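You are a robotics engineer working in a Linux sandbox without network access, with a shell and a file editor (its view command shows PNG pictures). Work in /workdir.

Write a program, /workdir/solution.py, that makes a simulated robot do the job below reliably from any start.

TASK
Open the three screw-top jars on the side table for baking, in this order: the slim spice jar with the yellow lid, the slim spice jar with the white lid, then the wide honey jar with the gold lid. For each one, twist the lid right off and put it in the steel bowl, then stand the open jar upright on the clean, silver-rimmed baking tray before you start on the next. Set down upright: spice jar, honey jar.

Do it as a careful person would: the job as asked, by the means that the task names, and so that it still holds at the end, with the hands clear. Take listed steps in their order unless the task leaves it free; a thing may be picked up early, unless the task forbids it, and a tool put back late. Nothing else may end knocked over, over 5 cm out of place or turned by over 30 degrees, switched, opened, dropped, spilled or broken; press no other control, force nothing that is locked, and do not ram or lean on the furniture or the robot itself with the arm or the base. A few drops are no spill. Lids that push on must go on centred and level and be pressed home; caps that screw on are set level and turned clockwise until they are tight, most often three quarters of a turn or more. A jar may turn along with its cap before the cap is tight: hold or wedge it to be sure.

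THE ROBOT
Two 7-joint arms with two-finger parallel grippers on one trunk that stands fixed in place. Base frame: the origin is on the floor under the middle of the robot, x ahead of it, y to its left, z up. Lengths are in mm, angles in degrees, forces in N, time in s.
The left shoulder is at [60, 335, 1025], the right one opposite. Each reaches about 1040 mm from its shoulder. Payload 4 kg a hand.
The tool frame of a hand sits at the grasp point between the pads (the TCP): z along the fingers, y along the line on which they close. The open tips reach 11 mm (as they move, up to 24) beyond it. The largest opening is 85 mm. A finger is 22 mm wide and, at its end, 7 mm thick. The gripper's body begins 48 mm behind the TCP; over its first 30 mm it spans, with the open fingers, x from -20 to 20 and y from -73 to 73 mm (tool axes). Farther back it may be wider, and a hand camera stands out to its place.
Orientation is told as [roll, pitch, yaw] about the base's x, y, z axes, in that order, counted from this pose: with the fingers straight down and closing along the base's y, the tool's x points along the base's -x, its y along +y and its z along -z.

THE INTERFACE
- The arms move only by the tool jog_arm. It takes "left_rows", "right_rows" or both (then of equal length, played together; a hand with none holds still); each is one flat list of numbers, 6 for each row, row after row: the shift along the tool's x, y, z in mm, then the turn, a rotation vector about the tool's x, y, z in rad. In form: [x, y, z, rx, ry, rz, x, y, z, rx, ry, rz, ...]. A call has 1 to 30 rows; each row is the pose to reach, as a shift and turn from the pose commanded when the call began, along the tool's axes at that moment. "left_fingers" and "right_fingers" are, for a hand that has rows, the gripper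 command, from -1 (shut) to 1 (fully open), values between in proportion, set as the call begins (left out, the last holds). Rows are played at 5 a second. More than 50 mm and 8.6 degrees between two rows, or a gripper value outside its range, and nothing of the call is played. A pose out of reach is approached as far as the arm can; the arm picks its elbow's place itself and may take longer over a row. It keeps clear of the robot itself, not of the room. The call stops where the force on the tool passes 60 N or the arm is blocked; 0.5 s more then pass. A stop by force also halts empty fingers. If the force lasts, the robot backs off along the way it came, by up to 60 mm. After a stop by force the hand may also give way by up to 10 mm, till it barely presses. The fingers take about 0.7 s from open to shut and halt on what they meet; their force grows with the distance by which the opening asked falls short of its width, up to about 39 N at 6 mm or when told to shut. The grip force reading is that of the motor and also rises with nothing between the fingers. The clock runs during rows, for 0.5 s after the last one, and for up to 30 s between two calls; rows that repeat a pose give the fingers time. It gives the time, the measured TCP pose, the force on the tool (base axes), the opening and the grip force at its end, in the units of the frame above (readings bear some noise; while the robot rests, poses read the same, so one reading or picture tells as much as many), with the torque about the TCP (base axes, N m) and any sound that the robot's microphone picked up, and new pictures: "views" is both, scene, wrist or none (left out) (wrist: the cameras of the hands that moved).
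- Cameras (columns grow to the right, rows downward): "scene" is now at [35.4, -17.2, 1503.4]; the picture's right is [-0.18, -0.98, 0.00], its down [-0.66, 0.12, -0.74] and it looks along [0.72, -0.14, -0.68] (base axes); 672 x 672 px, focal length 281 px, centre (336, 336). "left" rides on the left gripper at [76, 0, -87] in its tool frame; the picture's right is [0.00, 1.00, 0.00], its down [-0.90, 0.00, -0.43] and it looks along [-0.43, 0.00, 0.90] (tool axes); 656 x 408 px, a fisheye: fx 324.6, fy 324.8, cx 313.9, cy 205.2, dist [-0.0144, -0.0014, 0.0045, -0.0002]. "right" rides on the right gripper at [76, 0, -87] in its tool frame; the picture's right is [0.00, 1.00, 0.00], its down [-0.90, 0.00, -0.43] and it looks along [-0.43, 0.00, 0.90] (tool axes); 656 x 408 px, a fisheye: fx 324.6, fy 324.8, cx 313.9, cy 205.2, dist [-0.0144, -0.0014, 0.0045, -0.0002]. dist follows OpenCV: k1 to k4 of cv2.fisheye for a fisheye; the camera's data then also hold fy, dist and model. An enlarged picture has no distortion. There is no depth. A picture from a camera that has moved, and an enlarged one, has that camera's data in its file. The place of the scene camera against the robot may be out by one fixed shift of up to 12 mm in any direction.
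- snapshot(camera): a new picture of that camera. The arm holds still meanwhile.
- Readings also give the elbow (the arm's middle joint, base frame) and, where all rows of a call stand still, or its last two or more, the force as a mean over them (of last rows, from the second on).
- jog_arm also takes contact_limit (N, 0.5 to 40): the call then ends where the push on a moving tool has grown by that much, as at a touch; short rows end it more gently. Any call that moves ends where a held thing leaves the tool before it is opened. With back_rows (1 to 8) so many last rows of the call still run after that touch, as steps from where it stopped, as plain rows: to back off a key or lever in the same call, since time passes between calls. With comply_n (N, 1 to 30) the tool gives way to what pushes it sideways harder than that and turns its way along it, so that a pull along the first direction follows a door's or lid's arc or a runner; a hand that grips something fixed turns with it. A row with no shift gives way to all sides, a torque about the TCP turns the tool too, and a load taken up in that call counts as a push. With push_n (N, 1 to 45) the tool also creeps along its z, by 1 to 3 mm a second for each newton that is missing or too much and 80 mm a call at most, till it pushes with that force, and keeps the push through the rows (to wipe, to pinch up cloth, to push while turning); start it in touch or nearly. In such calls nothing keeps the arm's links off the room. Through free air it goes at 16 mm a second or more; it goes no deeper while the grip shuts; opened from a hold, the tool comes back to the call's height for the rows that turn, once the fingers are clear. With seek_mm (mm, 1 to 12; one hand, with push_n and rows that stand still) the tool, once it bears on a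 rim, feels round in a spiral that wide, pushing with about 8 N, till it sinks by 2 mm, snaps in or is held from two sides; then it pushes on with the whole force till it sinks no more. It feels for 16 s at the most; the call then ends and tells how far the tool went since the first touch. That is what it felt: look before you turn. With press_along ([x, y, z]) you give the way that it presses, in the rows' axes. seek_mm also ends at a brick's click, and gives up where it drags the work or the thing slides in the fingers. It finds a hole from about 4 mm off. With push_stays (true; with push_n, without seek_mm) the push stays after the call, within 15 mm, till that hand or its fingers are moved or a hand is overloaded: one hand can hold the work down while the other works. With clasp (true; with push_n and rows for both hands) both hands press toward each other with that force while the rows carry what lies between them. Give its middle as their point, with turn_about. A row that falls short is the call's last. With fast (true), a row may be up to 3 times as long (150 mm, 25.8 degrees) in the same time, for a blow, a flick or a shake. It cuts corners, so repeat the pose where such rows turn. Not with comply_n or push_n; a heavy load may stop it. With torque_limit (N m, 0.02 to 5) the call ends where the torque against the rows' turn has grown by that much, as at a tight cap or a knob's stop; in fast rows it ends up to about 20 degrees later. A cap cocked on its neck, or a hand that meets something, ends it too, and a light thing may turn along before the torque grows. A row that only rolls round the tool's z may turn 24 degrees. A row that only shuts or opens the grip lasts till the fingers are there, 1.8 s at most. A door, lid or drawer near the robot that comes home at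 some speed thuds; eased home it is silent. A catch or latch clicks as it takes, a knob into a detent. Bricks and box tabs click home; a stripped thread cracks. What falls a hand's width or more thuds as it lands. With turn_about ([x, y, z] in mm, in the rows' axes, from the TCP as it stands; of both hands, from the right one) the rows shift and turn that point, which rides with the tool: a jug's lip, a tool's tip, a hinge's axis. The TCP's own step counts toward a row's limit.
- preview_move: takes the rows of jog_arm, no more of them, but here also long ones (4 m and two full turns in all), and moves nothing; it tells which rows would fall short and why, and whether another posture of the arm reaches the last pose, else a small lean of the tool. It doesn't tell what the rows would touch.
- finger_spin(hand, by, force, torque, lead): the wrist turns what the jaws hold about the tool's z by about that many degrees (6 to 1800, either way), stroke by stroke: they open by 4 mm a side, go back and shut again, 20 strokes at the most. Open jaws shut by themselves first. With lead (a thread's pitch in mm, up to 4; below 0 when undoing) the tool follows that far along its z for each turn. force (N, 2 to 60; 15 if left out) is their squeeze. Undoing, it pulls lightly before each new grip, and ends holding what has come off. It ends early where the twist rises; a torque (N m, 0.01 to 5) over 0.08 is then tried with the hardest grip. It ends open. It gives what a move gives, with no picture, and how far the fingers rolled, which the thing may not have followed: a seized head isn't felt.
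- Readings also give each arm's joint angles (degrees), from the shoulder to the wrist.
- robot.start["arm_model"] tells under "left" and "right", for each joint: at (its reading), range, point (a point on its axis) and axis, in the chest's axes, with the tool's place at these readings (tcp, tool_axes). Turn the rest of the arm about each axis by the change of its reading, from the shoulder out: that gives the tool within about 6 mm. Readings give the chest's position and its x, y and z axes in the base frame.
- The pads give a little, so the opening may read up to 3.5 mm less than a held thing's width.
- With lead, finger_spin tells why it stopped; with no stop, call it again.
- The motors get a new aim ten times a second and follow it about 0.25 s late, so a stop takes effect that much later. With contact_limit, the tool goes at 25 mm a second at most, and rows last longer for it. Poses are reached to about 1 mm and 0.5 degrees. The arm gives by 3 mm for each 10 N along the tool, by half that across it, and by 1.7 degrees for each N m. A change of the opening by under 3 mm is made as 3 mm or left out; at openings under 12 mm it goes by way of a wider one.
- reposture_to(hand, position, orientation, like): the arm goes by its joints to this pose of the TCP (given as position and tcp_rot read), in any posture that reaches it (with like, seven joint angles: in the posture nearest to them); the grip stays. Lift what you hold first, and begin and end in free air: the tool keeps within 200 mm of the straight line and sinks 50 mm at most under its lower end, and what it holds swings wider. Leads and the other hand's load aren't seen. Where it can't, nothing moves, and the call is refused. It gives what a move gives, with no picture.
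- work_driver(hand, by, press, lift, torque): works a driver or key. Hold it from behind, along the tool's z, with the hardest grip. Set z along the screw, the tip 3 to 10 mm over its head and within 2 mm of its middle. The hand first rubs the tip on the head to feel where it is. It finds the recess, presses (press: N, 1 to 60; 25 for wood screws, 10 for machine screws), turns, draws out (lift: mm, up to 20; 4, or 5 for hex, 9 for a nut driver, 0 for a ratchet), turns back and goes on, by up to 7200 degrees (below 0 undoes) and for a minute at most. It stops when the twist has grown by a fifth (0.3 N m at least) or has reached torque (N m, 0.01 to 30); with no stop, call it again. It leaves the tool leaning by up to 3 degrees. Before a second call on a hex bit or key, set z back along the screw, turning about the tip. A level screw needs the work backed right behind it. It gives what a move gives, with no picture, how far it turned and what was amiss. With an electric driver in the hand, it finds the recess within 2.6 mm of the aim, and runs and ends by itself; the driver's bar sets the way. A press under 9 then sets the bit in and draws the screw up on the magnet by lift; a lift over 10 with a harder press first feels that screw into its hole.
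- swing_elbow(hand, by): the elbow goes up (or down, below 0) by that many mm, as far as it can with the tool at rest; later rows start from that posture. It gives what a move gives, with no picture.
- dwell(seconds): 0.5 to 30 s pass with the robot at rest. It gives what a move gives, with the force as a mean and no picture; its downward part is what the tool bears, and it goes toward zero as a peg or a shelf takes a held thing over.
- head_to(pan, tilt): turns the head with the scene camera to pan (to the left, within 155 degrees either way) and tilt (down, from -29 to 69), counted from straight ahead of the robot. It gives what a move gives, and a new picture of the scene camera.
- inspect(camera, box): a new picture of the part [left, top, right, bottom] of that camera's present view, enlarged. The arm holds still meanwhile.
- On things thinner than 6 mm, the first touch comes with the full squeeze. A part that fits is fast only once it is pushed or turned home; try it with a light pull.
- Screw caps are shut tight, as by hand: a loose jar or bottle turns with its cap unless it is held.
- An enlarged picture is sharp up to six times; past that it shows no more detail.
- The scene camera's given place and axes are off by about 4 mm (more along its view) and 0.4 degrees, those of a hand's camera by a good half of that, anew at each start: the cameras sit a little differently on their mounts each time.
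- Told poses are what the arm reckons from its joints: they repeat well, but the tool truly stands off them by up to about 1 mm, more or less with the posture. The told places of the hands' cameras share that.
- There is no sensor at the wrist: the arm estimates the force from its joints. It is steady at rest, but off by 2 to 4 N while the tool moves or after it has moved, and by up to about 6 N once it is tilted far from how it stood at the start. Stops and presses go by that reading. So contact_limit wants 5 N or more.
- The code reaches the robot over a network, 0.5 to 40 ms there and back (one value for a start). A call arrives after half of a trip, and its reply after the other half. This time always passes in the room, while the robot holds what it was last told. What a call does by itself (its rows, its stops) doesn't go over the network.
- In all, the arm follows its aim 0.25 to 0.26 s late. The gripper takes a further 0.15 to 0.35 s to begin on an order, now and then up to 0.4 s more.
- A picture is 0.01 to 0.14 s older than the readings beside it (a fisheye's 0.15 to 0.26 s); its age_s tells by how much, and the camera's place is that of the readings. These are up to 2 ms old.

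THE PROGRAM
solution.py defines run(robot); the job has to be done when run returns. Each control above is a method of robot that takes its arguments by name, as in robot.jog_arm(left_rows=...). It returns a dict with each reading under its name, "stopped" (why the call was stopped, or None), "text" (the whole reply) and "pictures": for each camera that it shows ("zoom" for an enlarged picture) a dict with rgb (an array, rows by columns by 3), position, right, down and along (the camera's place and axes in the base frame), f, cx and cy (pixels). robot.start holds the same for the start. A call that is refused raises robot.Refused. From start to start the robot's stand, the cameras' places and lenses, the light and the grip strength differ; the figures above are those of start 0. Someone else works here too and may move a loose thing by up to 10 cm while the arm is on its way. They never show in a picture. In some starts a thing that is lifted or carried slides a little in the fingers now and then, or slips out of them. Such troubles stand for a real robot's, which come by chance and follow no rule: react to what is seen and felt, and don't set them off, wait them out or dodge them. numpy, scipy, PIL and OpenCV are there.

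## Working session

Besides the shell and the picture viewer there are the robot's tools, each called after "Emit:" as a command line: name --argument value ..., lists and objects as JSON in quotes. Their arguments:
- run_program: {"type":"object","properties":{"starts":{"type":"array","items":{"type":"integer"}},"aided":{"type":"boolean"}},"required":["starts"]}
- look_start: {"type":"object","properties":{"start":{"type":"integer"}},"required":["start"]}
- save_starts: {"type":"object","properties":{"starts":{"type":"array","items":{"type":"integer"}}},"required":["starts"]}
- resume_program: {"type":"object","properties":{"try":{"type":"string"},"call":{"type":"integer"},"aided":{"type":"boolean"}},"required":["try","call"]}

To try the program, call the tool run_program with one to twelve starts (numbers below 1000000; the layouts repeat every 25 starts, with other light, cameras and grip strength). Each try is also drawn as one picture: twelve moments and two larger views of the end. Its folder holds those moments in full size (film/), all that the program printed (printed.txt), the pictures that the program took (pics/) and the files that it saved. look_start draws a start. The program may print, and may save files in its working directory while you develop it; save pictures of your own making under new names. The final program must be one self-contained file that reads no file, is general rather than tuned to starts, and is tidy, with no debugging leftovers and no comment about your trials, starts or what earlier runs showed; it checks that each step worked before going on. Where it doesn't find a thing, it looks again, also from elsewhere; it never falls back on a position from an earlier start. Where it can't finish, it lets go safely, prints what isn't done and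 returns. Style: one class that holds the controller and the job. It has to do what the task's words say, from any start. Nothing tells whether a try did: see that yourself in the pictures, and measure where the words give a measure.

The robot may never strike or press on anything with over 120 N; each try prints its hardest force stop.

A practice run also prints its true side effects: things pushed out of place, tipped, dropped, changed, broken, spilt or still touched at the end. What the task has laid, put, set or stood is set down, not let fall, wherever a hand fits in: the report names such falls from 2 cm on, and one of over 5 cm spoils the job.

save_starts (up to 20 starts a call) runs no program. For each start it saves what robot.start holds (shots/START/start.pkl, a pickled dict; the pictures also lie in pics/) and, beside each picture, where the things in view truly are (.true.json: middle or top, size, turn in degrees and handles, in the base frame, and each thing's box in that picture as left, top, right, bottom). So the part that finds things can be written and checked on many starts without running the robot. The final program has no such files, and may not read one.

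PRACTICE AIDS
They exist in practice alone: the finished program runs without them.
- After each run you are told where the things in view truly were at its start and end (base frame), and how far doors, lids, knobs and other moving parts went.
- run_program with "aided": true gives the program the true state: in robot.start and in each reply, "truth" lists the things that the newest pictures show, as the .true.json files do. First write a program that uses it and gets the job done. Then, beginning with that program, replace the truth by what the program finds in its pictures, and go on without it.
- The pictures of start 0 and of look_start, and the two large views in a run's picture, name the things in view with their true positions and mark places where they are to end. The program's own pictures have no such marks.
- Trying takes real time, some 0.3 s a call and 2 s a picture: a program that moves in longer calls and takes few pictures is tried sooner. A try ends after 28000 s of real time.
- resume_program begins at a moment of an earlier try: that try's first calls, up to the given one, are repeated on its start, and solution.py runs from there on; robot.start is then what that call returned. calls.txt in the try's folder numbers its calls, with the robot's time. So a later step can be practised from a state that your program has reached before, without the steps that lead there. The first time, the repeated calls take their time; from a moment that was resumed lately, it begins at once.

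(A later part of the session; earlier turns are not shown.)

View /tmp/m.png

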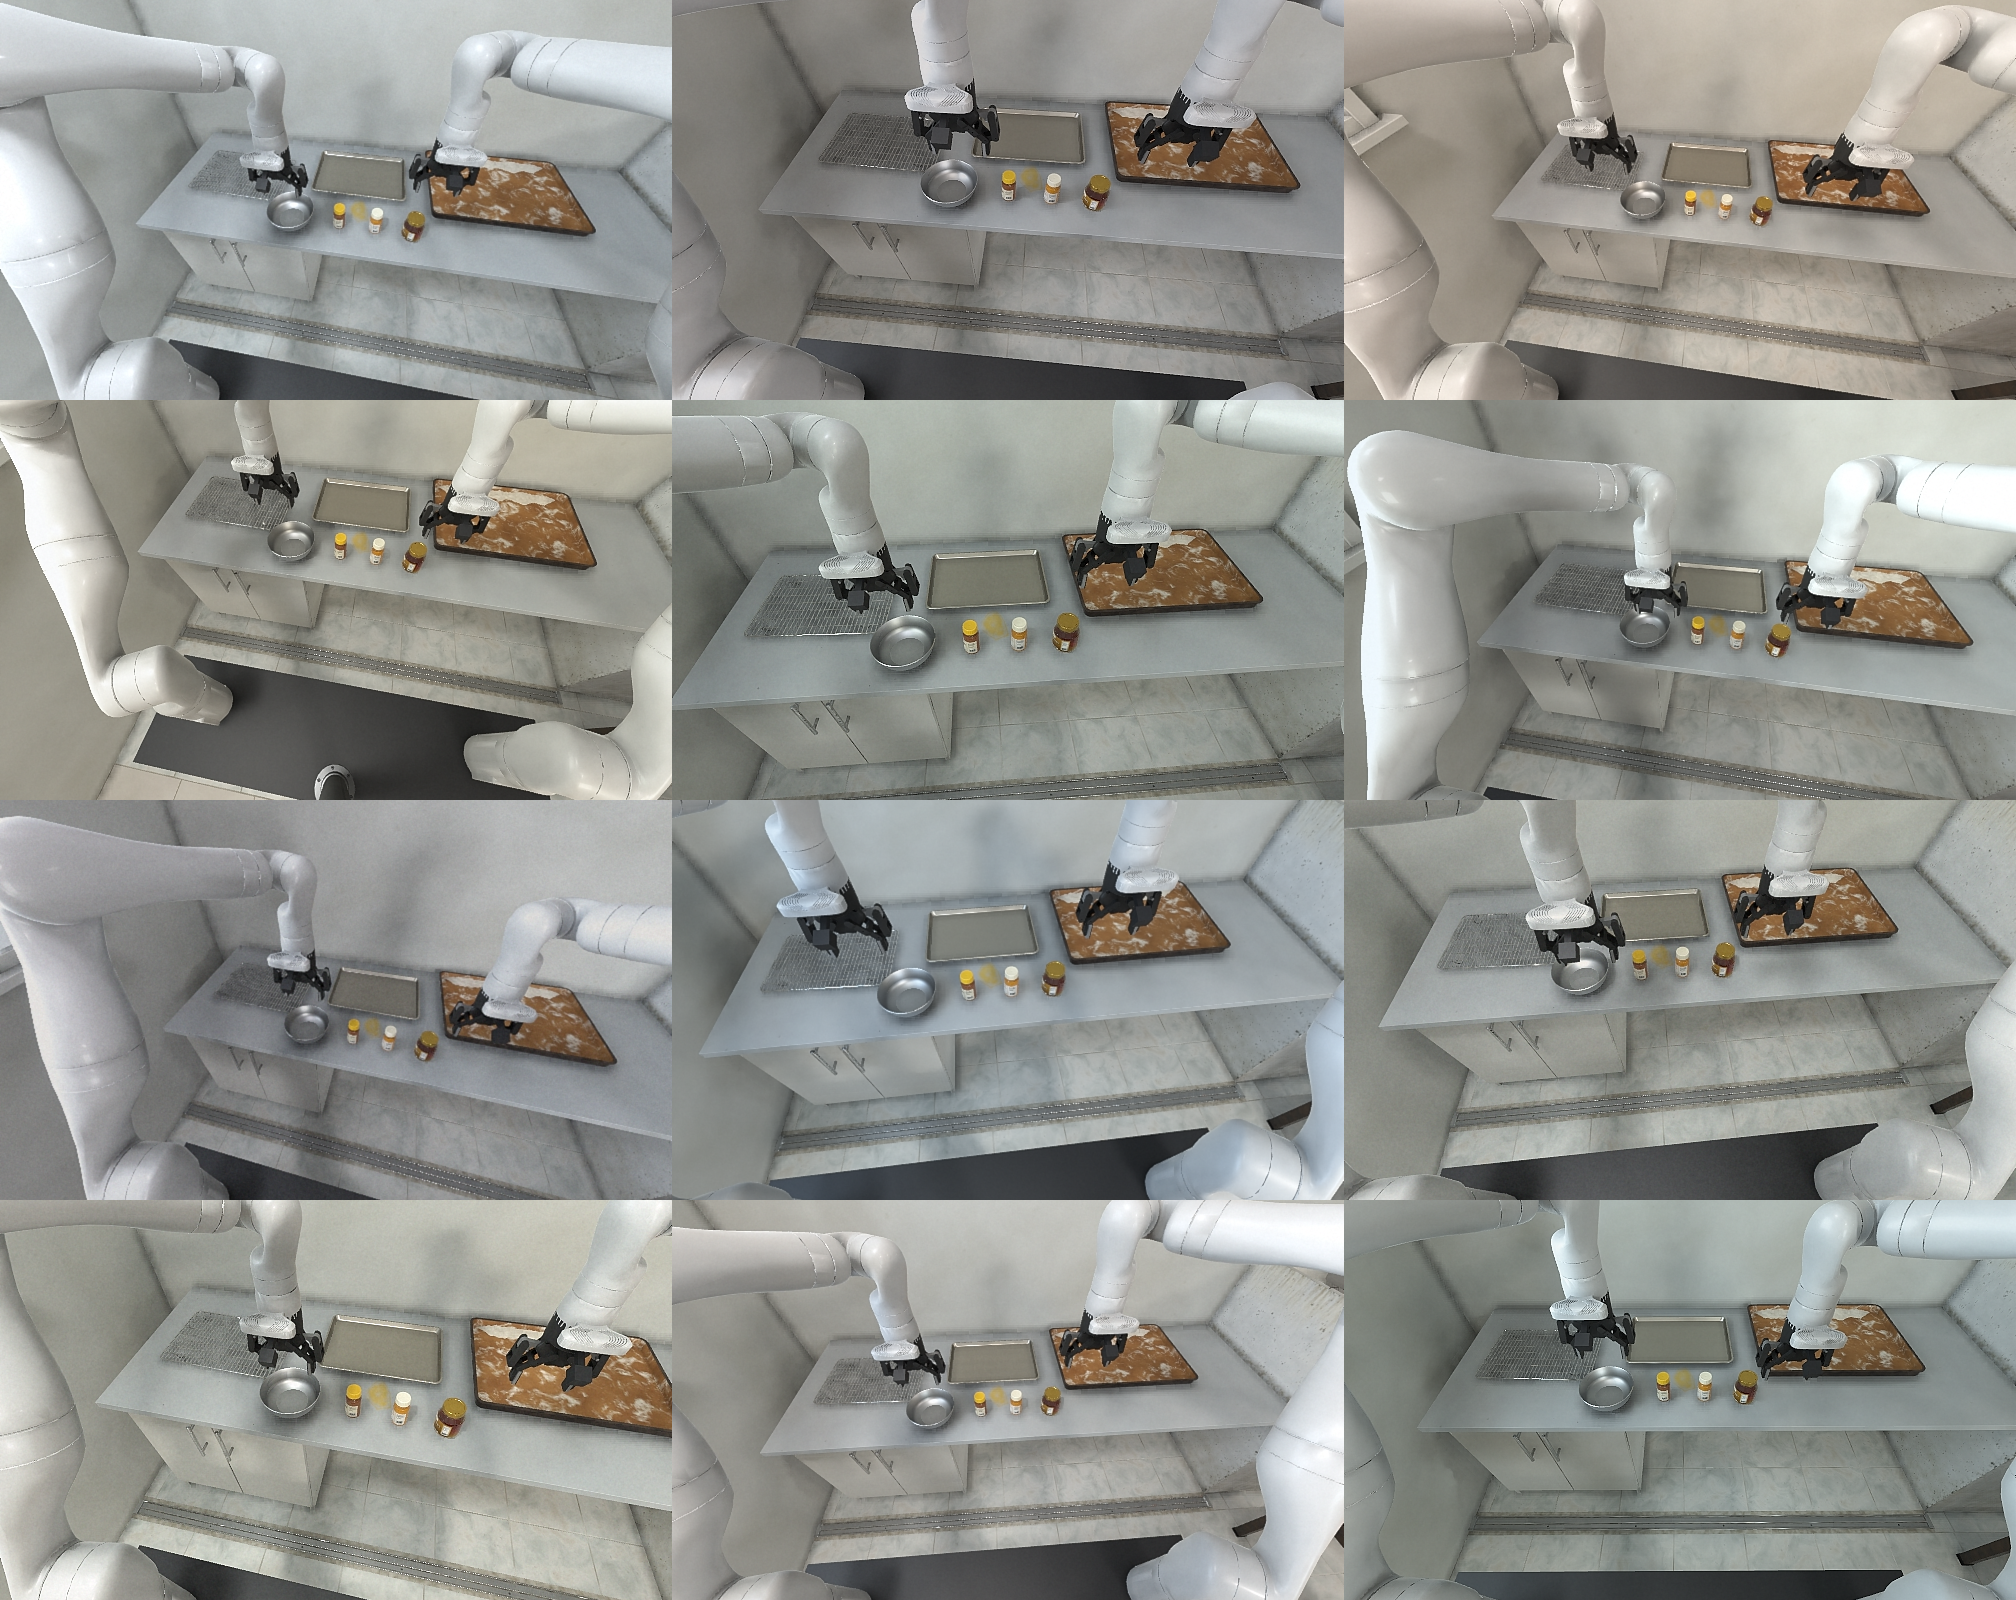

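View /tmp/m2.png

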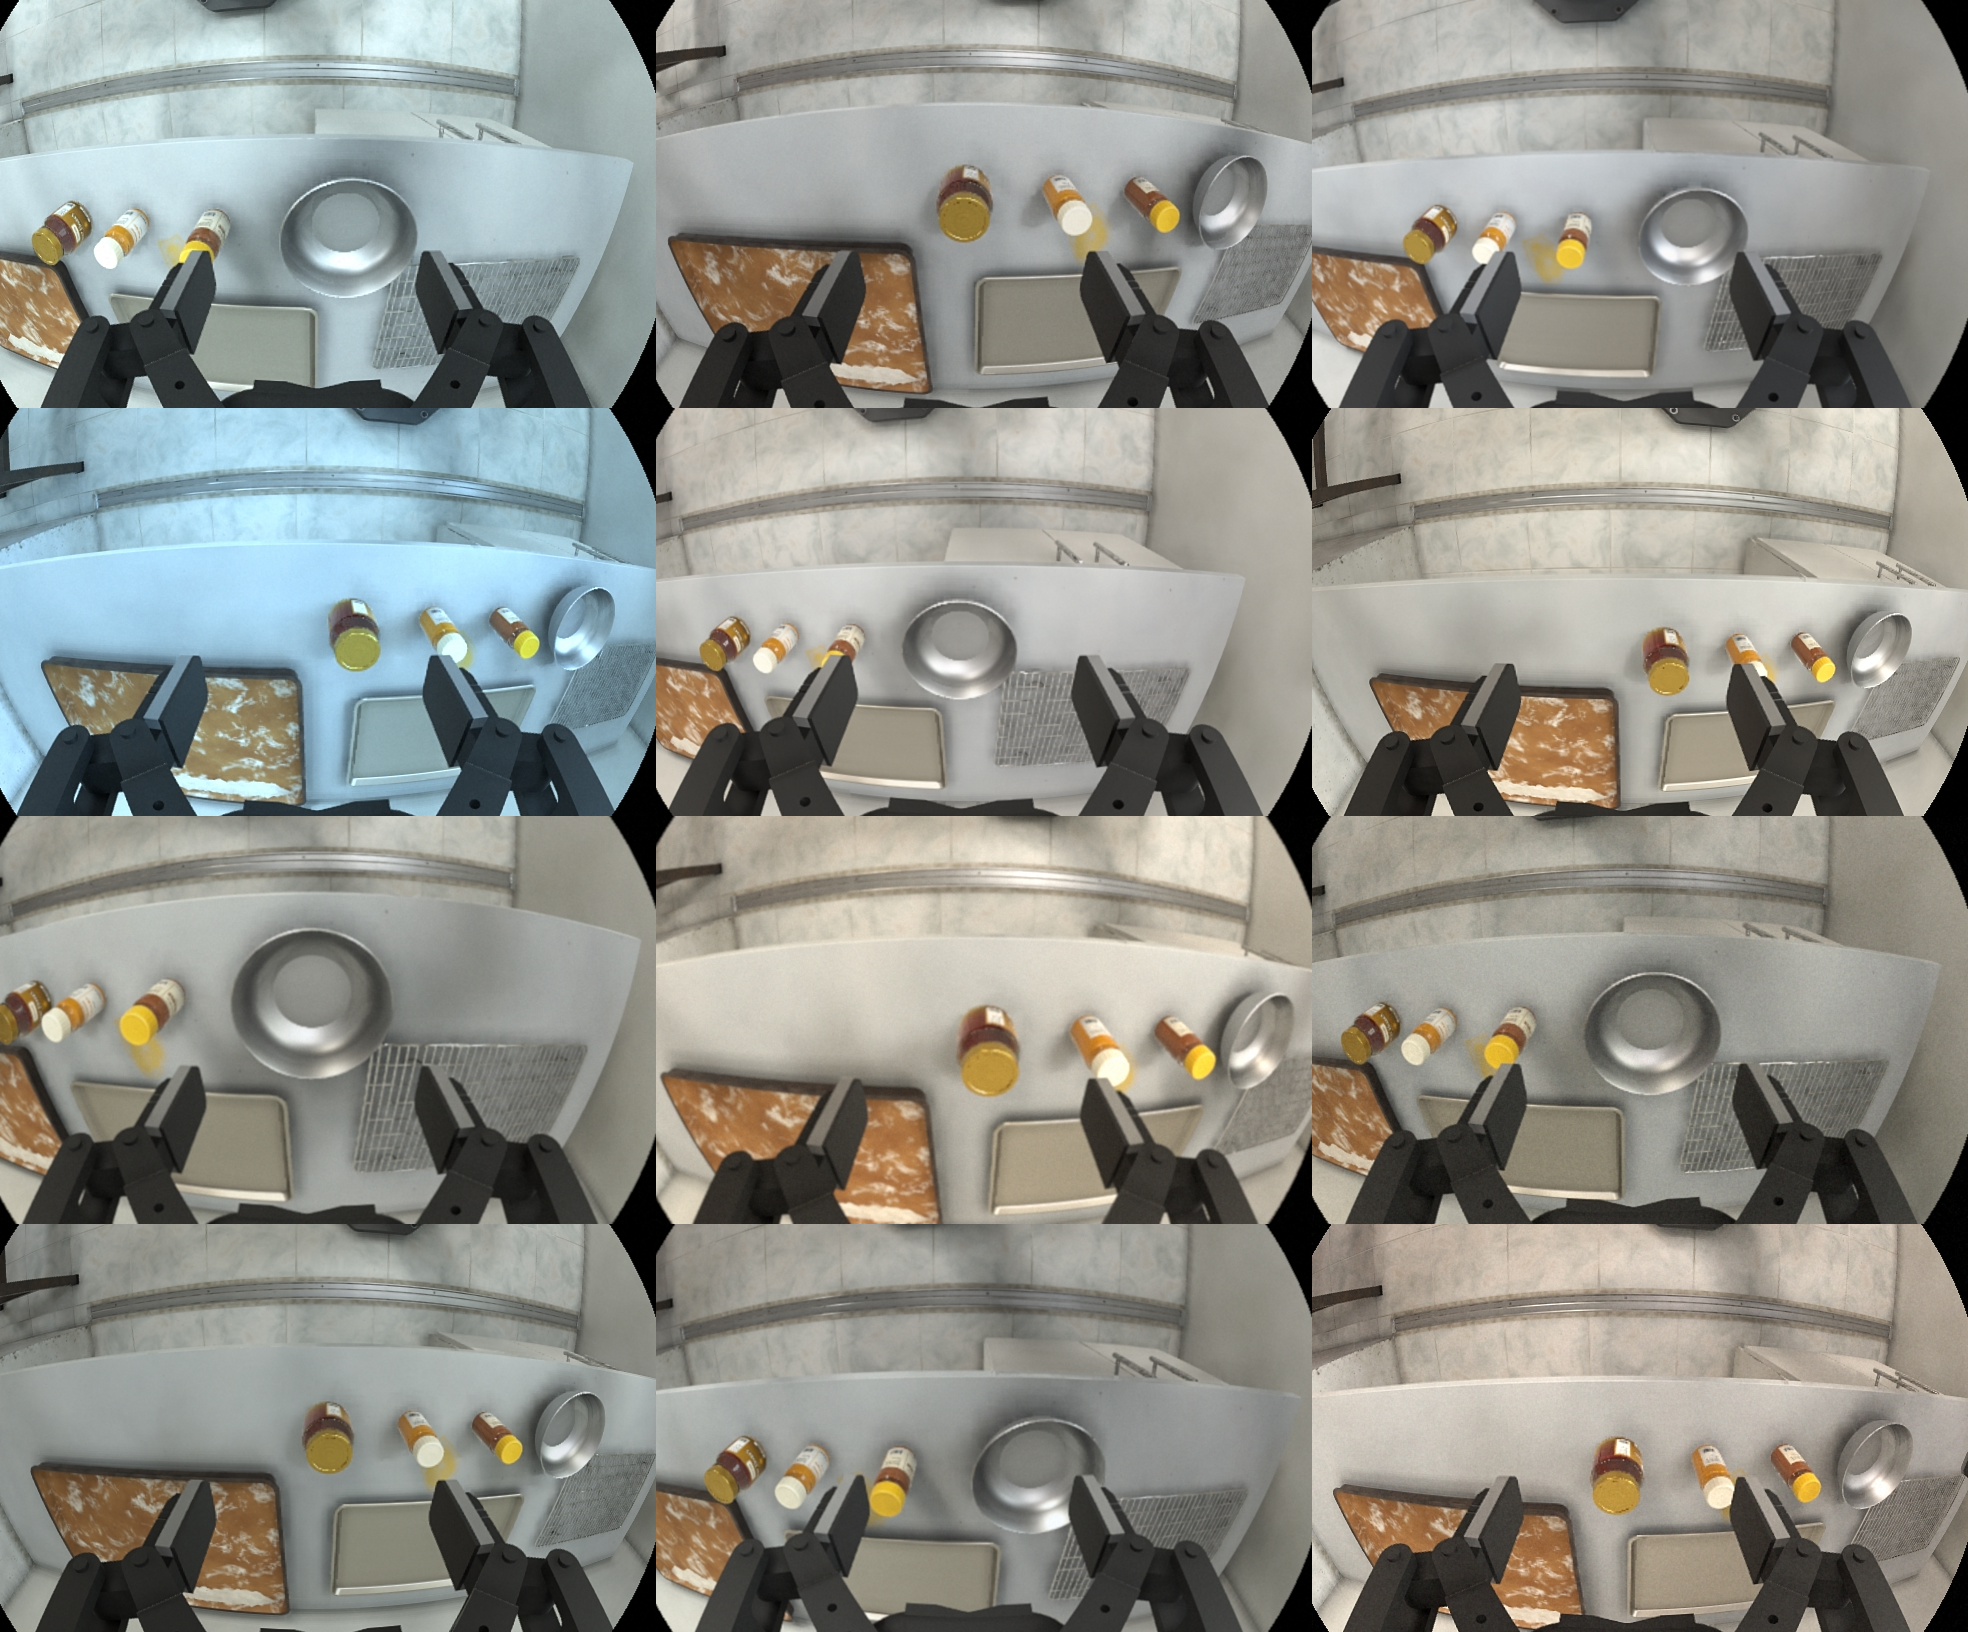

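```bash
mkdir -p /workdir/dev; cd /workdir/dev; cat > kin.py <<'E'
import pickle, numpy as np
from scipy.spatial.transform import Rotation as Ro
from scipy.optimize import least_squares
d=pickle.load(open('/workdir/shots/0/start.pkl','rb'))
def fk(h,q):
    m=d['arm_model'][h]; R=np.eye(3); t=np.zeros(3); pts=[]
    for p,a,q0,qi in zip(m['point'],m['axis'],m['at'],q):
        p=np.array(p); a=np.array(a)/np.linalg.norm(a)
        pts.append(R@p+t)
        r=Ro.from_rotvec(a*np.radians(qi-q0)).as_matrix()
        t=t+R@(p-r@p); R=R@r
    c=np.array(d['chest position'])
    return R@np.array(m['tcp'])+t+c, R@np.array(m['tool_axes']).T, np.array(pts)+c
def side(yaw,tilt):
    y,t=np.radians([yaw,tilt]); z=np.array([np.cos(y)*np.cos(t),np.sin(y)*np.cos(t),-np.sin(t)])
    x=np.array([np.cos(y)*np.sin(t),np.sin(y)*np.sin(t),np.cos(t)])
    return np.c_[x,np.cross(z,x),z]
def ik(h,p,R,q0,w=0.02):
    rg=np.array(d['arm_model'][h]['range'])
    def f(q):
        pp,RR,_=fk(h,q)
        return np.r_[pp-p,300*Ro.from_matrix(RR@R.T).as_rotvec(),w*(q-q0)]
    s=least_squares(f,np.clip(q0,rg[:,0]+1,rg[:,1]-1),bounds=(rg[:,0],rg[:,1]))
    return s.x,np.linalg.norm(s.fun[:6])
if __name__=='__main__':
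    np.set_printoptions(precision=0,suppress=True,linewidth=200)
    rng=np.random.default_rng(0)
    for p,yaw,t in [((620,100,730),15,12),((620,-210,730),0,12),((880,100,740),15,12),((880,100,750),20,40),((500,-100,900),10,30)]:
        print(p,yaw,t)
        for q0 in ([-40,38,-83,91,38,85,135],[-40,38,-83,91,38,-60,-45],[0,50,-60,120,100,80,0],[0,50,-60,120,-80,-80,0],[-20,30,0,120,0,-60,-90],[-20,30,0,120,0,-60,90]):
            q,e=ik('right',np.array(p),side(yaw,t),np.array(q0,float))
            print('  ',q,round(e,2),fk('right',q)[2][3],fk('right',q)[2][5])
E
python3 kin.py
cd /workdir; python3 -c "
from PIL import Image
im=Image.open('shots/2/pics/000_scene.png').crop((200,180,620,380)).resize((1680,800),Image.LANCZOS); im.save('/tmp/a.png')"
```

```text
(620, 100, 730) 15 12
   [ 10. 126. -88.  94.  24. -90.  91.] 0.02 [ 401. -284.  783.] [328.  22. 794.]
   [ 26.  90. -40.  95. -16. -92.  38.] 0.01 [ 442. -153. 1030.] [328.  22. 794.]
   [  19.   98.  -54.   95.  175.   95. -127.] 0.02 [ 458. -205.  969.] [328.  22. 794.]
   [ 37.  83. -23.  95. -28. -86.  21.] 0.01 [ 397.  -84. 1082.] [328.  22. 794.]
   [ 56.  79.   5.  96. -40. -71.  -0.] 0.02 [ 295.   10. 1107.] [328.  22. 794.]
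   [ 24.  91. -43.  95. -14. -93.  41.] 0.01 [ 447. -164. 1019.] [328.  22. 794.]
(620, -210, 730) 0 12
   [ 20.  83.  -5. 122. 158. 103. 175.] 0.02 [ 453. -189. 1077.] [ 317. -210.  794.]
   [   1.   89.  -26.  122.   -6. -110.   23.] 0.01 [ 481. -332. 1033.] [ 317. -210.  794.]
   [  -1.   90.  -28.  122.  175.  111. -154.] 0.04 [ 481. -344. 1027.] [ 317. -210.  794.]
   [  14.   84.  -11.  122.  -18. -106.    3.] 0.01 [ 467. -231. 1070.] [ 317. -210.  794.]
   [ 38.  84.  14. 123. -31. -92. -26.] 0.01 [ 393.  -76. 1068.] [ 317. -210.  794.]
   [ -10.   97.  -38.  122.    5. -111.   42.] 0.01 [ 470. -413.  980.] [ 317. -210.  794.]
(880, 100, 740) 15 12
   [  14.  117. -105.   47.   20.  -45.   91.] 0.02 [ 430. -248.  842.] [588.  22. 804.]
   [ 19.  95. -43.  48. -11. -46.  49.] 0.03 [ 458. -197.  990.] [588.  22. 804.]
   [  17.   99.  -54.   47.  175.   47. -123.] 0.04 [ 461. -217.  966.] [588.  22. 805.]
   [ 27.  90. -19.  48. -22. -43.  33.] 0.02 [ 439. -147. 1024.] [588.  22. 804.]
   [ 42.  90.  23.  49. -38. -32.   4.] 0.05 [ 377.  -53. 1025.] [588.  21. 804.]
   [ 22.  93. -35.  48. -14. -45.  44.] 0.02 [ 453. -182. 1003.] [588.  22. 804.]
(880, 100, 750) 20 40
   [ 35.  80.  18.  39. -10.  13. -11.] 0.05 [ 403.  -95. 1094.] [657.  19. 949.]
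   [ 25.  82. -21.  38.  68.  21. -55.] 0.02 [ 441. -163. 1088.] [657.  19. 949.]
   [ 16.  91. -67.  37. 113.  37. -56.] 0.01 [ 466. -220. 1022.] [657.  19. 949.]
   [ 18.  88. -53.  37. -78. -32. 122.] 0.06 [ 462. -208. 1046.] [657.  19. 949.]
   [ 30.  80.   1.  38.  30.  14. -37.] 0.04 [ 420. -124. 1098.] [657.  19. 949.]
   [ 17.  89. -57.  37. -75. -34. 122.] 0.06 [ 464. -212. 1040.] [657.  19. 949.]
(500, -100, 900) 10 30
   [ 12.  47. -48. 142. -48. -82.  27.] 0.05 [ 361. -274. 1313.] [ 236. -147. 1055.]
   [ 14.  46. -46. 142. -47. -80.  26.] 0.02 [ 353. -267. 1321.] [ 236. -147. 1055.]
   [  -1.   80.  -86.  141.  135.  117. -122.] 0.02 [ 473. -347. 1105.] [ 236. -146. 1055.]
   [ 11.  49. -51. 142. -48. -83.  29.] 0.01 [ 369. -280. 1307.] [ 236. -147. 1055.]
   [ 52.  35.   8. 143. -34. -56.  -3.] 0.02 [ 215. -143. 1368.] [ 236. -147. 1055.]
   [ 17.  43. -40. 142. -46. -76.  22.] 0.02 [ 334. -252. 1334.] [ 236. -147. 1055.]
```

View /tmp/a.png

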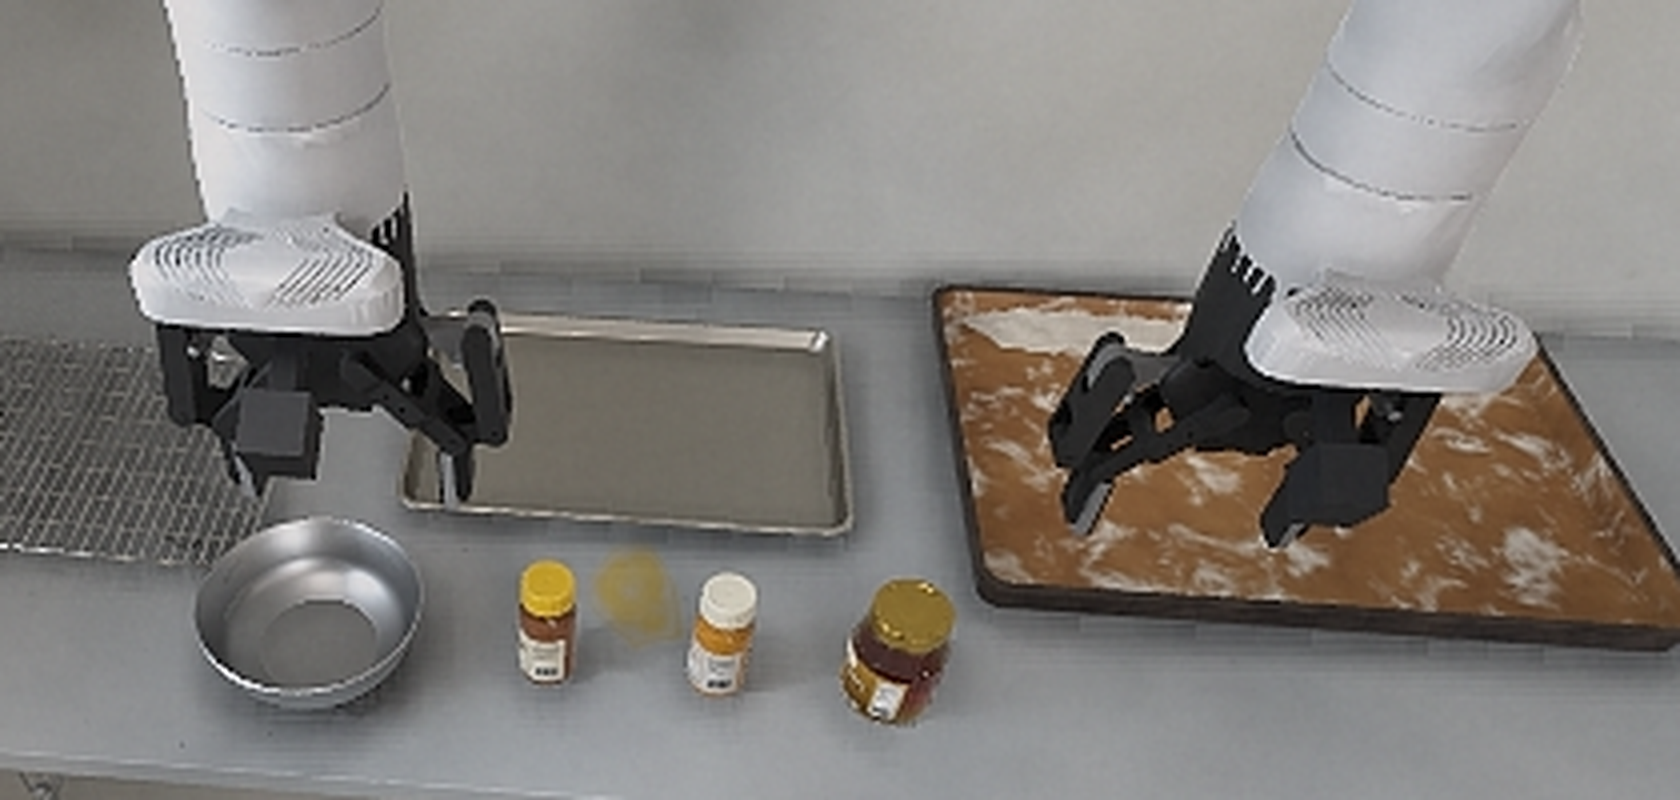

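```bash
cd /workdir; cat > dev/base.py <<'E'
import numpy as np, cv2
from scipy.spatial.transform import Rotation as Ro
np.set_printoptions(precision=1,suppress=True,linewidth=200)
R0=np.diag([-1.,1,-1])
def rot(rpy): return Ro.from_euler('xyz',rpy,degrees=True).as_matrix()@R0
def rpy(R): return Ro.from_matrix(R@R0).as_euler('xyz',degrees=True)
def side(yaw,tilt):
    y,t=np.radians([yaw,tilt]); z=np.array([np.cos(y)*np.cos(t),np.sin(y)*np.cos(t),-np.sin(t)])
    x=np.array([np.cos(y)*np.sin(t),np.sin(y)*np.sin(t),np.cos(t)])
    return np.c_[x,np.cross(z,x),z]
def down(yaw): return rot([0,0,yaw])
class B:
    def __init__(s,robot):
        s.r=robot; s.st=dict(robot.start)
    def call(s,name,**k):
        o=getattr(s.r,name)(**k); s.st.update(o); return o
    def pose(s,h): return np.array(s.st[h+'_position'],float),rot(s.st[h+'_tcp_rot'])
    def show(s,h,tag=''):
        t=s.st
        print(f"{tag:14s} t={t['time_s']:.1f} {h} p={t[h+'_position']} r={t[h+'_tcp_rot']} F={t[h+'_contact_force']} T={t[h+'_torque']} w={t[h+'_width']} ff={t[h+'_finger_force']} q={t[h+'_joint angles']} el={t[h+'_elbow']} stop={t['stopped']}")
    def move(s,h,p=None,R=None,step=35,turn=7.5,fingers=None,hold=0,tag='',**k):
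        p0,Ra=s.pose(h)
        p=p0 if p is None else np.array(p,float); R=Ra if R is None else R
        d=Ra.T@(p-p0); v=Ro.from_matrix(Ra.T@R).as_rotvec()
        n=max(1,int(np.ceil(max(np.linalg.norm(d)/step,np.degrees(np.linalg.norm(v))/turn))))
        m=min(n,30-hold)
        rows=[np.r_[d,v]*(i+1)/n for i in range(m)]; rows+= [rows[-1]]*hold
        a={h+'_rows':[float(x) for x in np.ravel(rows)]}
        if fingers is not None: a[h+'_fingers']=fingers
        o=s.call('jog_arm',**a,**k); s.show(h,tag)
        if m<n and not o['stopped']: return s.move(h,p,R,step,turn,None,hold,tag,**k)
        return o
    def grip(s,h,w,tag='grip',n=1):
        o=s.call('jog_arm',**{h+'_rows':[0.]*6*n,h+'_fingers':float(np.clip(w/42.5-1,-1,1))}); s.show(h,tag); return o
    def zoom(s,p,half=60):
        c=s.cam
        v=np.array(p)-c['position']; z=v@c['along']; u=c['cx']+c['f']*(v@c['right'])/z; w=c['cy']+c['f']*(v@c['down'])/z
        return s.call('inspect',camera='scene',box=[int(u-half),int(w-half),int(u+half),int(w+half)])
E
cat > dev/e1.py <<'E'
def run(robot):
    b=B(robot)
    T=robot.start['truth']; print(T)
    T=T['things'] if isinstance(T,dict) else T
    lids=sorted([np.array(t['centre']) for t in T if t['name']=='lid'],key=lambda p:-p[1])
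    o=b.call('head_to',pan=0,tilt=50); b.cam=o['pictures']['scene']; print(o['text'])
    b.move('left',[560,280,980],down(0))
    R=side(10,12)
    o=b.call('reposture_to',hand='right',position=[560,-120,900],orientation=[float(x) for x in rpy(R)],like=[15,60,-40,125,-30,-90,25]); print(o['text'])
    b.call('snapshot',camera='scene'); b.call('snapshot',camera='right')
    j=lids[0].copy(); j[2]=730
    a=np.array([np.cos(np.radians(10)),np.sin(np.radians(10)),0])
    b.move('right',j-90*a+[0,0,100],R,views='wrist')
    b.move('right',j-90*a,R,views='both')
    b.move('right',j,R,step=20,views='wrist')
    b.grip('right',0)
    b.call('snapshot',camera='right')
    l=lids[0].copy()
    b.move('left',l+[0,0,120],down(-90),views='both')
    b.grip('left',60)
    b.move('left',l+[0,0,50],down(-90),views='both')
    b.zoom(l)
    b.move('left',l+[0,0,12],down(-90),step=10,views='both')
    b.zoom(l)
    b.grip('left',0)
    b.call('snapshot',camera='right');b.call('snapshot',camera='left')
    b.show('right')
E
cat dev/base.py dev/e1.py > solution.py
```

```text
(no output)
```

Emit:
run_program --starts '[0]' --aided true

```text
start 0: the program ran to its end; ended at 27 s after 19 calls; force stops 0; side effects: spice jar is still touched; picture: runs/002_start0/film.png
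truly, at the start (base frame, mm): spice jar middle [670.0, 50.0, 740.0], turned 180.0 degrees; baking tray top [950.0, 0.0, 694.0], turned -90.0 degrees; spice jar middle [670.0, -80.0, 740.0], turned 180.0 degrees; honey jar middle [670.0, -210.0, 738.0], turned 180.0 degrees; lid middle [670.0, 50.0, 784.0], turned 180.0 degrees; lid middle [670.0, -210.0, 782.0], turned 180.0 degrees; steel bowl middle [670.0, 230.0, 720.0], turned 180.0 degrees; lid middle [670.0, -80.0, 784.0], turned 180.0 degrees
truly, at the end (base frame, mm): spice jar middle [670.0, 50.0, 740.0], turned 180.0 degrees; baking tray top [950.0, 0.0, 694.0], turned -90.0 degrees; spice jar middle [670.0, -80.0, 740.0], turned 180.0 degrees; honey jar middle [670.0, -210.0, 738.0], turned 180.0 degrees; lid middle [670.0, 50.0, 784.0], turned 180.0 degrees; lid middle [670.0, -80.0, 784.0], turned 180.0 degrees; steel bowl middle [670.0, 230.0, 720.0], turned 180.0 degrees; baking tray middle [950.0, 0.0, 699.0], turned -90.0 degrees
[-0.4, 78.0, -170.5]
right_contact_force: [1.4, -0.8, 1.7]
right_torque: [-0.28, 0.12, -0.06]
right_width: 85.2
right_finger_force: 0.1
right_joint angles: [19.2, 59.3, -24.6, 140.7, -25.6, -102.4, 11.8]
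right_elbow: [401.9, -217.1, 1242.0]
chest position: [0.1, 0.1, 1024.9]
chest axes: [[1.0, 0.0, 0.0], [0.0, 1.0, 0.0], [0.0, 0.0, 1.0]]
head pan, tilt: [0.0, 50.0]
               t=14.8 right p=[580.7, 33.9, 829.6] r=[-0.1, 78.1, -170.3] F=[2.3, -1.7, 2.1] T=[-0.23, 0.06, -0.14] w=85.2 ff=0.0 q=[33.4, 70.2, -28.9, 114.2, -35.9, -95.3, 21.1] el=[393.1, -118.0, 1170.0] stop=None
               t=15.9 right p=[581.6, 34.4, 730.2] r=[-0.1, 78.1, -169.8] F=[1.6, -1.5, 2.5] T=[-0.39, 0.38, -0.07] w=85.2 ff=0.1 q=[35.2, 83.6, -24.3, 106.2, -30.3, -97.8, 16.6] el=[405.1, -94.2, 1073.9] stop=None
               t=17.5 right p=[670.0, 49.9, 729.4] r=[0.1, 77.8, -169.9] F=[0.8, -1.6, 2.1] T=[-0.32, 0.32, 0.01] w=85.2 ff=0.1 q=[31.2, 82.4, -22.0, 93.4, -27.0, -83.0, 22.0] el=[419.0, -119.0, 1082.9] stop=None
grip           t=19.5 right p=[670.0, 49.7, 729.5] r=[0.0, 77.8, -170.0] F=[1.0, -0.7, 0.8] T=[-0.39, 0.22, -0.08] w=42.0 ff=38.7 q=[31.2, 82.4, -22.0, 93.4, -27.1, -83.1, 22.0] el=[419.0, -119.0, 1082.9] stop=None
               t=22.5 left p=[623.9, 145.4, 934.6] r=[-0.3, 0.0, -52.2] F=[0.3, 1.5, -1.4] T=[-0.24, 0.08, 0.29] w=85.2 ff=0.1 q=[-4.5, 81.3, -116.7, 60.4, 95.4, 117.4, 175.5] el=[473.0, 377.1, 1094.2] stop=None
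grip           t=23.9 left p=[623.9, 145.4, 934.8] r=[-0.2, 0.0, -52.2] F=[0.2, 1.1, -1.2] T=[-0.18, 0.06, 0.28] w=60.4 ff=0.0 q=[-4.5, 81.3, -116.6, 60.4, 95.4, 117.3, 175.5] el=[473.0, 377.1, 1094.2] stop=None
               t=24.6 left p=[623.9, 145.4, 934.8] r=[-0.2, 0.0, -52.2] F=[0.1, 1.6, -1.4] T=[-0.24, 0.05, 0.29] w=60.4 ff=0.1 q=[-4.5, 81.3, -116.6, 60.4, 95.4, 117.3, 175.5] el=[473.0, 377.1, 1094.2] stop=None
               t=25.3 left p=[623.9, 145.3, 933.9] r=[-0.2, 0.0, -52.2] F=[0.9, 1.3, -1.3] T=[-0.16, 0.2, 0.27] w=60.4 ff=0.1 q=[-4.5, 81.4, -116.6, 60.5, 95.4, 117.3, 175.4] el=[473.0, 377.1, 1094.2] stop=None
grip           t=26.9 left p=[623.9, 145.3, 933.8] r=[-0.2, 0.0, -52.2] F=[0.9, 1.1, -1.6] T=[-0.15, 0.2, 0.27] w=0.0 ff=29.9 q=[-4.5, 81.4, -116.6, 60.5, 95.4, 117.3, 175.4] el=[473.0, 377.1, 1092.9] stop=None
               t=26.9 right p=[669.9, 49.7, 729.5] r=[0.0, 77.8, -170.0] F=[0.7, -0.9, 0.8] T=[-0.38, 0.21, -0.07] w=42.0 ff=38.3 q=[31.2, 82.4, -22.0, 93.4, -27.1, -83.1, 22.0] el=[419.0, -119.0, 1082.9] stop=None
```

```bash
cd /workdir; ls runs/002_start0 runs/002_start0/pics runs/002_start0/film; cat runs/002_start0/calls.txt; head -c 3000 runs/002_start0/printed.txt
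cat > dev/mont.py <<'E'
import sys
from PIL import Image, ImageDraw
def mont(files,out='/tmp/m.png',cols=3,w=656):
    ims=[Image.open(f).convert('RGB') for f in files]
    ims=[im.resize((w,int(im.height*w/im.width)),Image.LANCZOS) for im in ims]
    rows=[ims[i:i+cols] for i in range(0,len(ims),cols)]
    H=sum(max(i.height for i in r) for r in rows)
    W=Image.new('RGB',(w*cols,H)); y=0;k=0
    for r in rows:
        for i,im in enumerate(r):
            ImageDraw.Draw(im).text((4,4),files[k].split('/')[-1],fill=(255,0,0)); k+=1
            W.paste(im,(i*w,y))
        y+=max(i.height for i in r)
    W.save(out)
if __name__=='__main__': mont(sys.argv[3:],cols=int(sys.argv[1]),w=int(sys.argv[2]))
E
python3 dev/mont.py 3 560 $(ls runs/002_start0/pics/*.png | head -15)
```

```text
runs/002_start0:
calls.txt
film
film.png
pics
printed.txt
solution.py

runs/002_start0/film:
00_0s.png
01_1s.png
02_1s.png
03_13s.png
04_13s.png
05_16s.png
06_16s.png
07_23s.png
08_25s.png
09_25s.png
10_25s.png
11_27s.png

runs/002_start0/pics:
000_left.json
000_left.png
000_right.json
000_right.png
000_scene.json
000_scene.png
001_scene.json
001_scene.png
005_scene.json
005_scene.png
006_right.json
006_right.png
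007_right.json
007_right.png
008_right.json
008_right.png
008_scene.json
008_scene.png
009_right.json
009_right.png
011_right.json
011_right.png
012_left.json
012_left.png
012_scene.json
012_scene.png
014_left.json
014_left.png
014_scene.json
014_scene.png
015_zoom.json
015_zoom.png
016_left.json
016_left.png
016_scene.json
016_scene.png
017_zoom.json
017_zoom.png
019_right.json
019_right.png
020_left.json
020_left.png
1 1.5 s head_to
2 3.0 s jog_arm
3 13.1 s reposture_to
4 13.1 s snapshot
5 13.1 s snapshot
6 14.8 s jog_arm
7 15.9 s jog_arm
8 17.5 s jog_arm
9 19.5 s jog_arm
10 19.5 s snapshot
11 22.5 s jog_arm
12 23.9 s jog_arm
13 24.6 s jog_arm
14 24.6 s inspect
15 25.3 s jog_arm
16 25.4 s inspect
17 26.9 s jog_arm
18 26.9 s snapshot
19 26.9 s snapshot
[{'name': 'spice jar', 'centre': [670.0, 50.0, 740.0], 'size': [43.0, 43.0, 100.0], 'yaw': 180.0, 'tilt': 0, 'foot_top_z': [690.0, 790.0]}, {'name': 'baking tray', 'top': [950.0, 0.0, 694.0], 'size': [355.0, 235.0], 'yaw': -90.0}, {'name': 'spice jar', 'centre': [670.0, -80.0, 740.0], 'size': [43.0, 43.0, 100.0], 'yaw': 180.0, 'tilt': 0, 'foot_top_z': [690.0, 790.0]}, {'name': 'honey jar', 'centre': [670.0, -210.0, 738.0], 'size': [70.0, 70.0, 96.0], 'yaw': 180.0, 'tilt': 0, 'foot_top_z': [690.0, 786.0]}, {'name': 'lid', 'centre': [670.0, 50.0, 784.0], 'size': [39.0, 39.0, 18.0], 'yaw': 180.0, 'tilt': 0, 'foot_top_z': [775.0, 793.0]}, {'name': 'lid', 'centre': [670.0, -210.0, 782.0], 'size': [60.0, 59.0, 14.0], 'yaw': 180.0, 'tilt': 0, 'foot_top_z': [775.0, 789.0]}, {'name': 'steel bowl', 'centre': [670.0, 230.0, 720.0], 'size': [170.0, 166.0, 61.0], 'yaw': 180.0, 'tilt': 0, 'foot_top_z': [690.0, 751.0]}, {'name': 'lid', 'centre': [670.0, -80.0, 784.0], 'size': [39.0, 39.0, 18.0], 'yaw': 180.0, 'tilt': 0, 'foot_top_z': [775.0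, 793.0]}]
time_s: 1.5
left_position: [516.6, 169.5, 993.1]
left_tcp_rot: [0.0, -0.1, -0.1]
left_contact_force: [0.2, -0.2, -0.4]
left_torque: [0.01, 0.01, -0.01]
left_width: 85.2
left_finger_force: 0.1
left_joint angles: [-2.7, 30.7, -36.1, 81.5, 18.3, 73.6, 145.4]
left_elbow: [271.0, 346.9, 1388.1]
right_position: [467.7, -277.5, 1023.0]
right_tcp_rot: [0.1, 0.0, -0.1]
right_contact_force: [-0.2, -0.1, -0.2]
right_torque: [0.01, -0.02, -0.01]
right_width: 85.2
right_finger_force: 0.1
right_joint angles: [-39.9, 38.7, -83.0, 91.1, 38.5, 84.8, 134.6]
right_elbow: [251.0, -503.9, 1356.9]
chest position: [0.1, 0.1, 1024.9]
chest axes: [[1.0, 0.0, 0.0], [0.0, 1.0, 0.0], [0.0, 0.0, 1.0]]
head pan, tilt: [0.0, 50.0]
               t=3.0 left p=[560.1, 281.0, 979.7] r=[-0.1, 0.0, -0.1] F=[-1.0, 1.0, -0.9] T=[-0.01, -0.29, 0.11] w=85.2 ff=0.0 q=[-15.1, 33.7, -35.2, 78.9, 19.4, 73.4, 159.0] el=[281.1, 396.0, 1377.0] stop=None
time_s: 13.1
left_position: [560.0, 280.6, 979.8]
left_tcp_rot: [0.0, -0.1, -0.1]
left_contact_force: [0.3, 0.8, -0.8]
left_torque: [-0.04, 0.07, 0.04]
left_width: 85.2
left_finger_force: 0.1
left_joint angles: [-14.9, 33.6, -35.2, 79.0, 19.5, 73.3, 158.8]
left_elbow: [281.0, 394.9, 1376.9]
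right_position: [560.2, -119.8, 900.2]
right_tcp_rot: [-0.4, 78.0, -170.5]
right_contact_force: [1.4, -0.8, 1.7]
right_torque: [-0.28, 0.12, -0.06]
right_width: 85.2
right_finger_force: 0.1
right_joint angles: [19.2, 59.3, -24.6, 140.7, -25.6, -102.4, 11.8]
right_elbow: [401.9, -217.1, 1242.0]
chest position: [0.1, 0.1, 1024.9]
chest axes: [[1.0, 0.0, 0.0], [0.0, 1.0, 0.0], [0.0, 0.0, 1.0]]
head pan, tilt: [0.0, 50.0]
               t=14.8 right p=[580.7, 33.9, 829.6] r=[-0.1, 78.1, -170.3] F=[2.3, -1.7, 2.1] T=[-0.23, 0.06, -0.14] w=85.2 ff=0.0 q=[33.4, 70.2, -28.9, 114.2, -35.9, -95.3, 21.1] el=[393.1, -118.0, 1170.0] stop=None
               t=15.9 right p=[581.6, 34.4, 730.2] r=[-0.1, 78.1, -169.8] F=[1.6, -1.5, 2.5] T=[-
```

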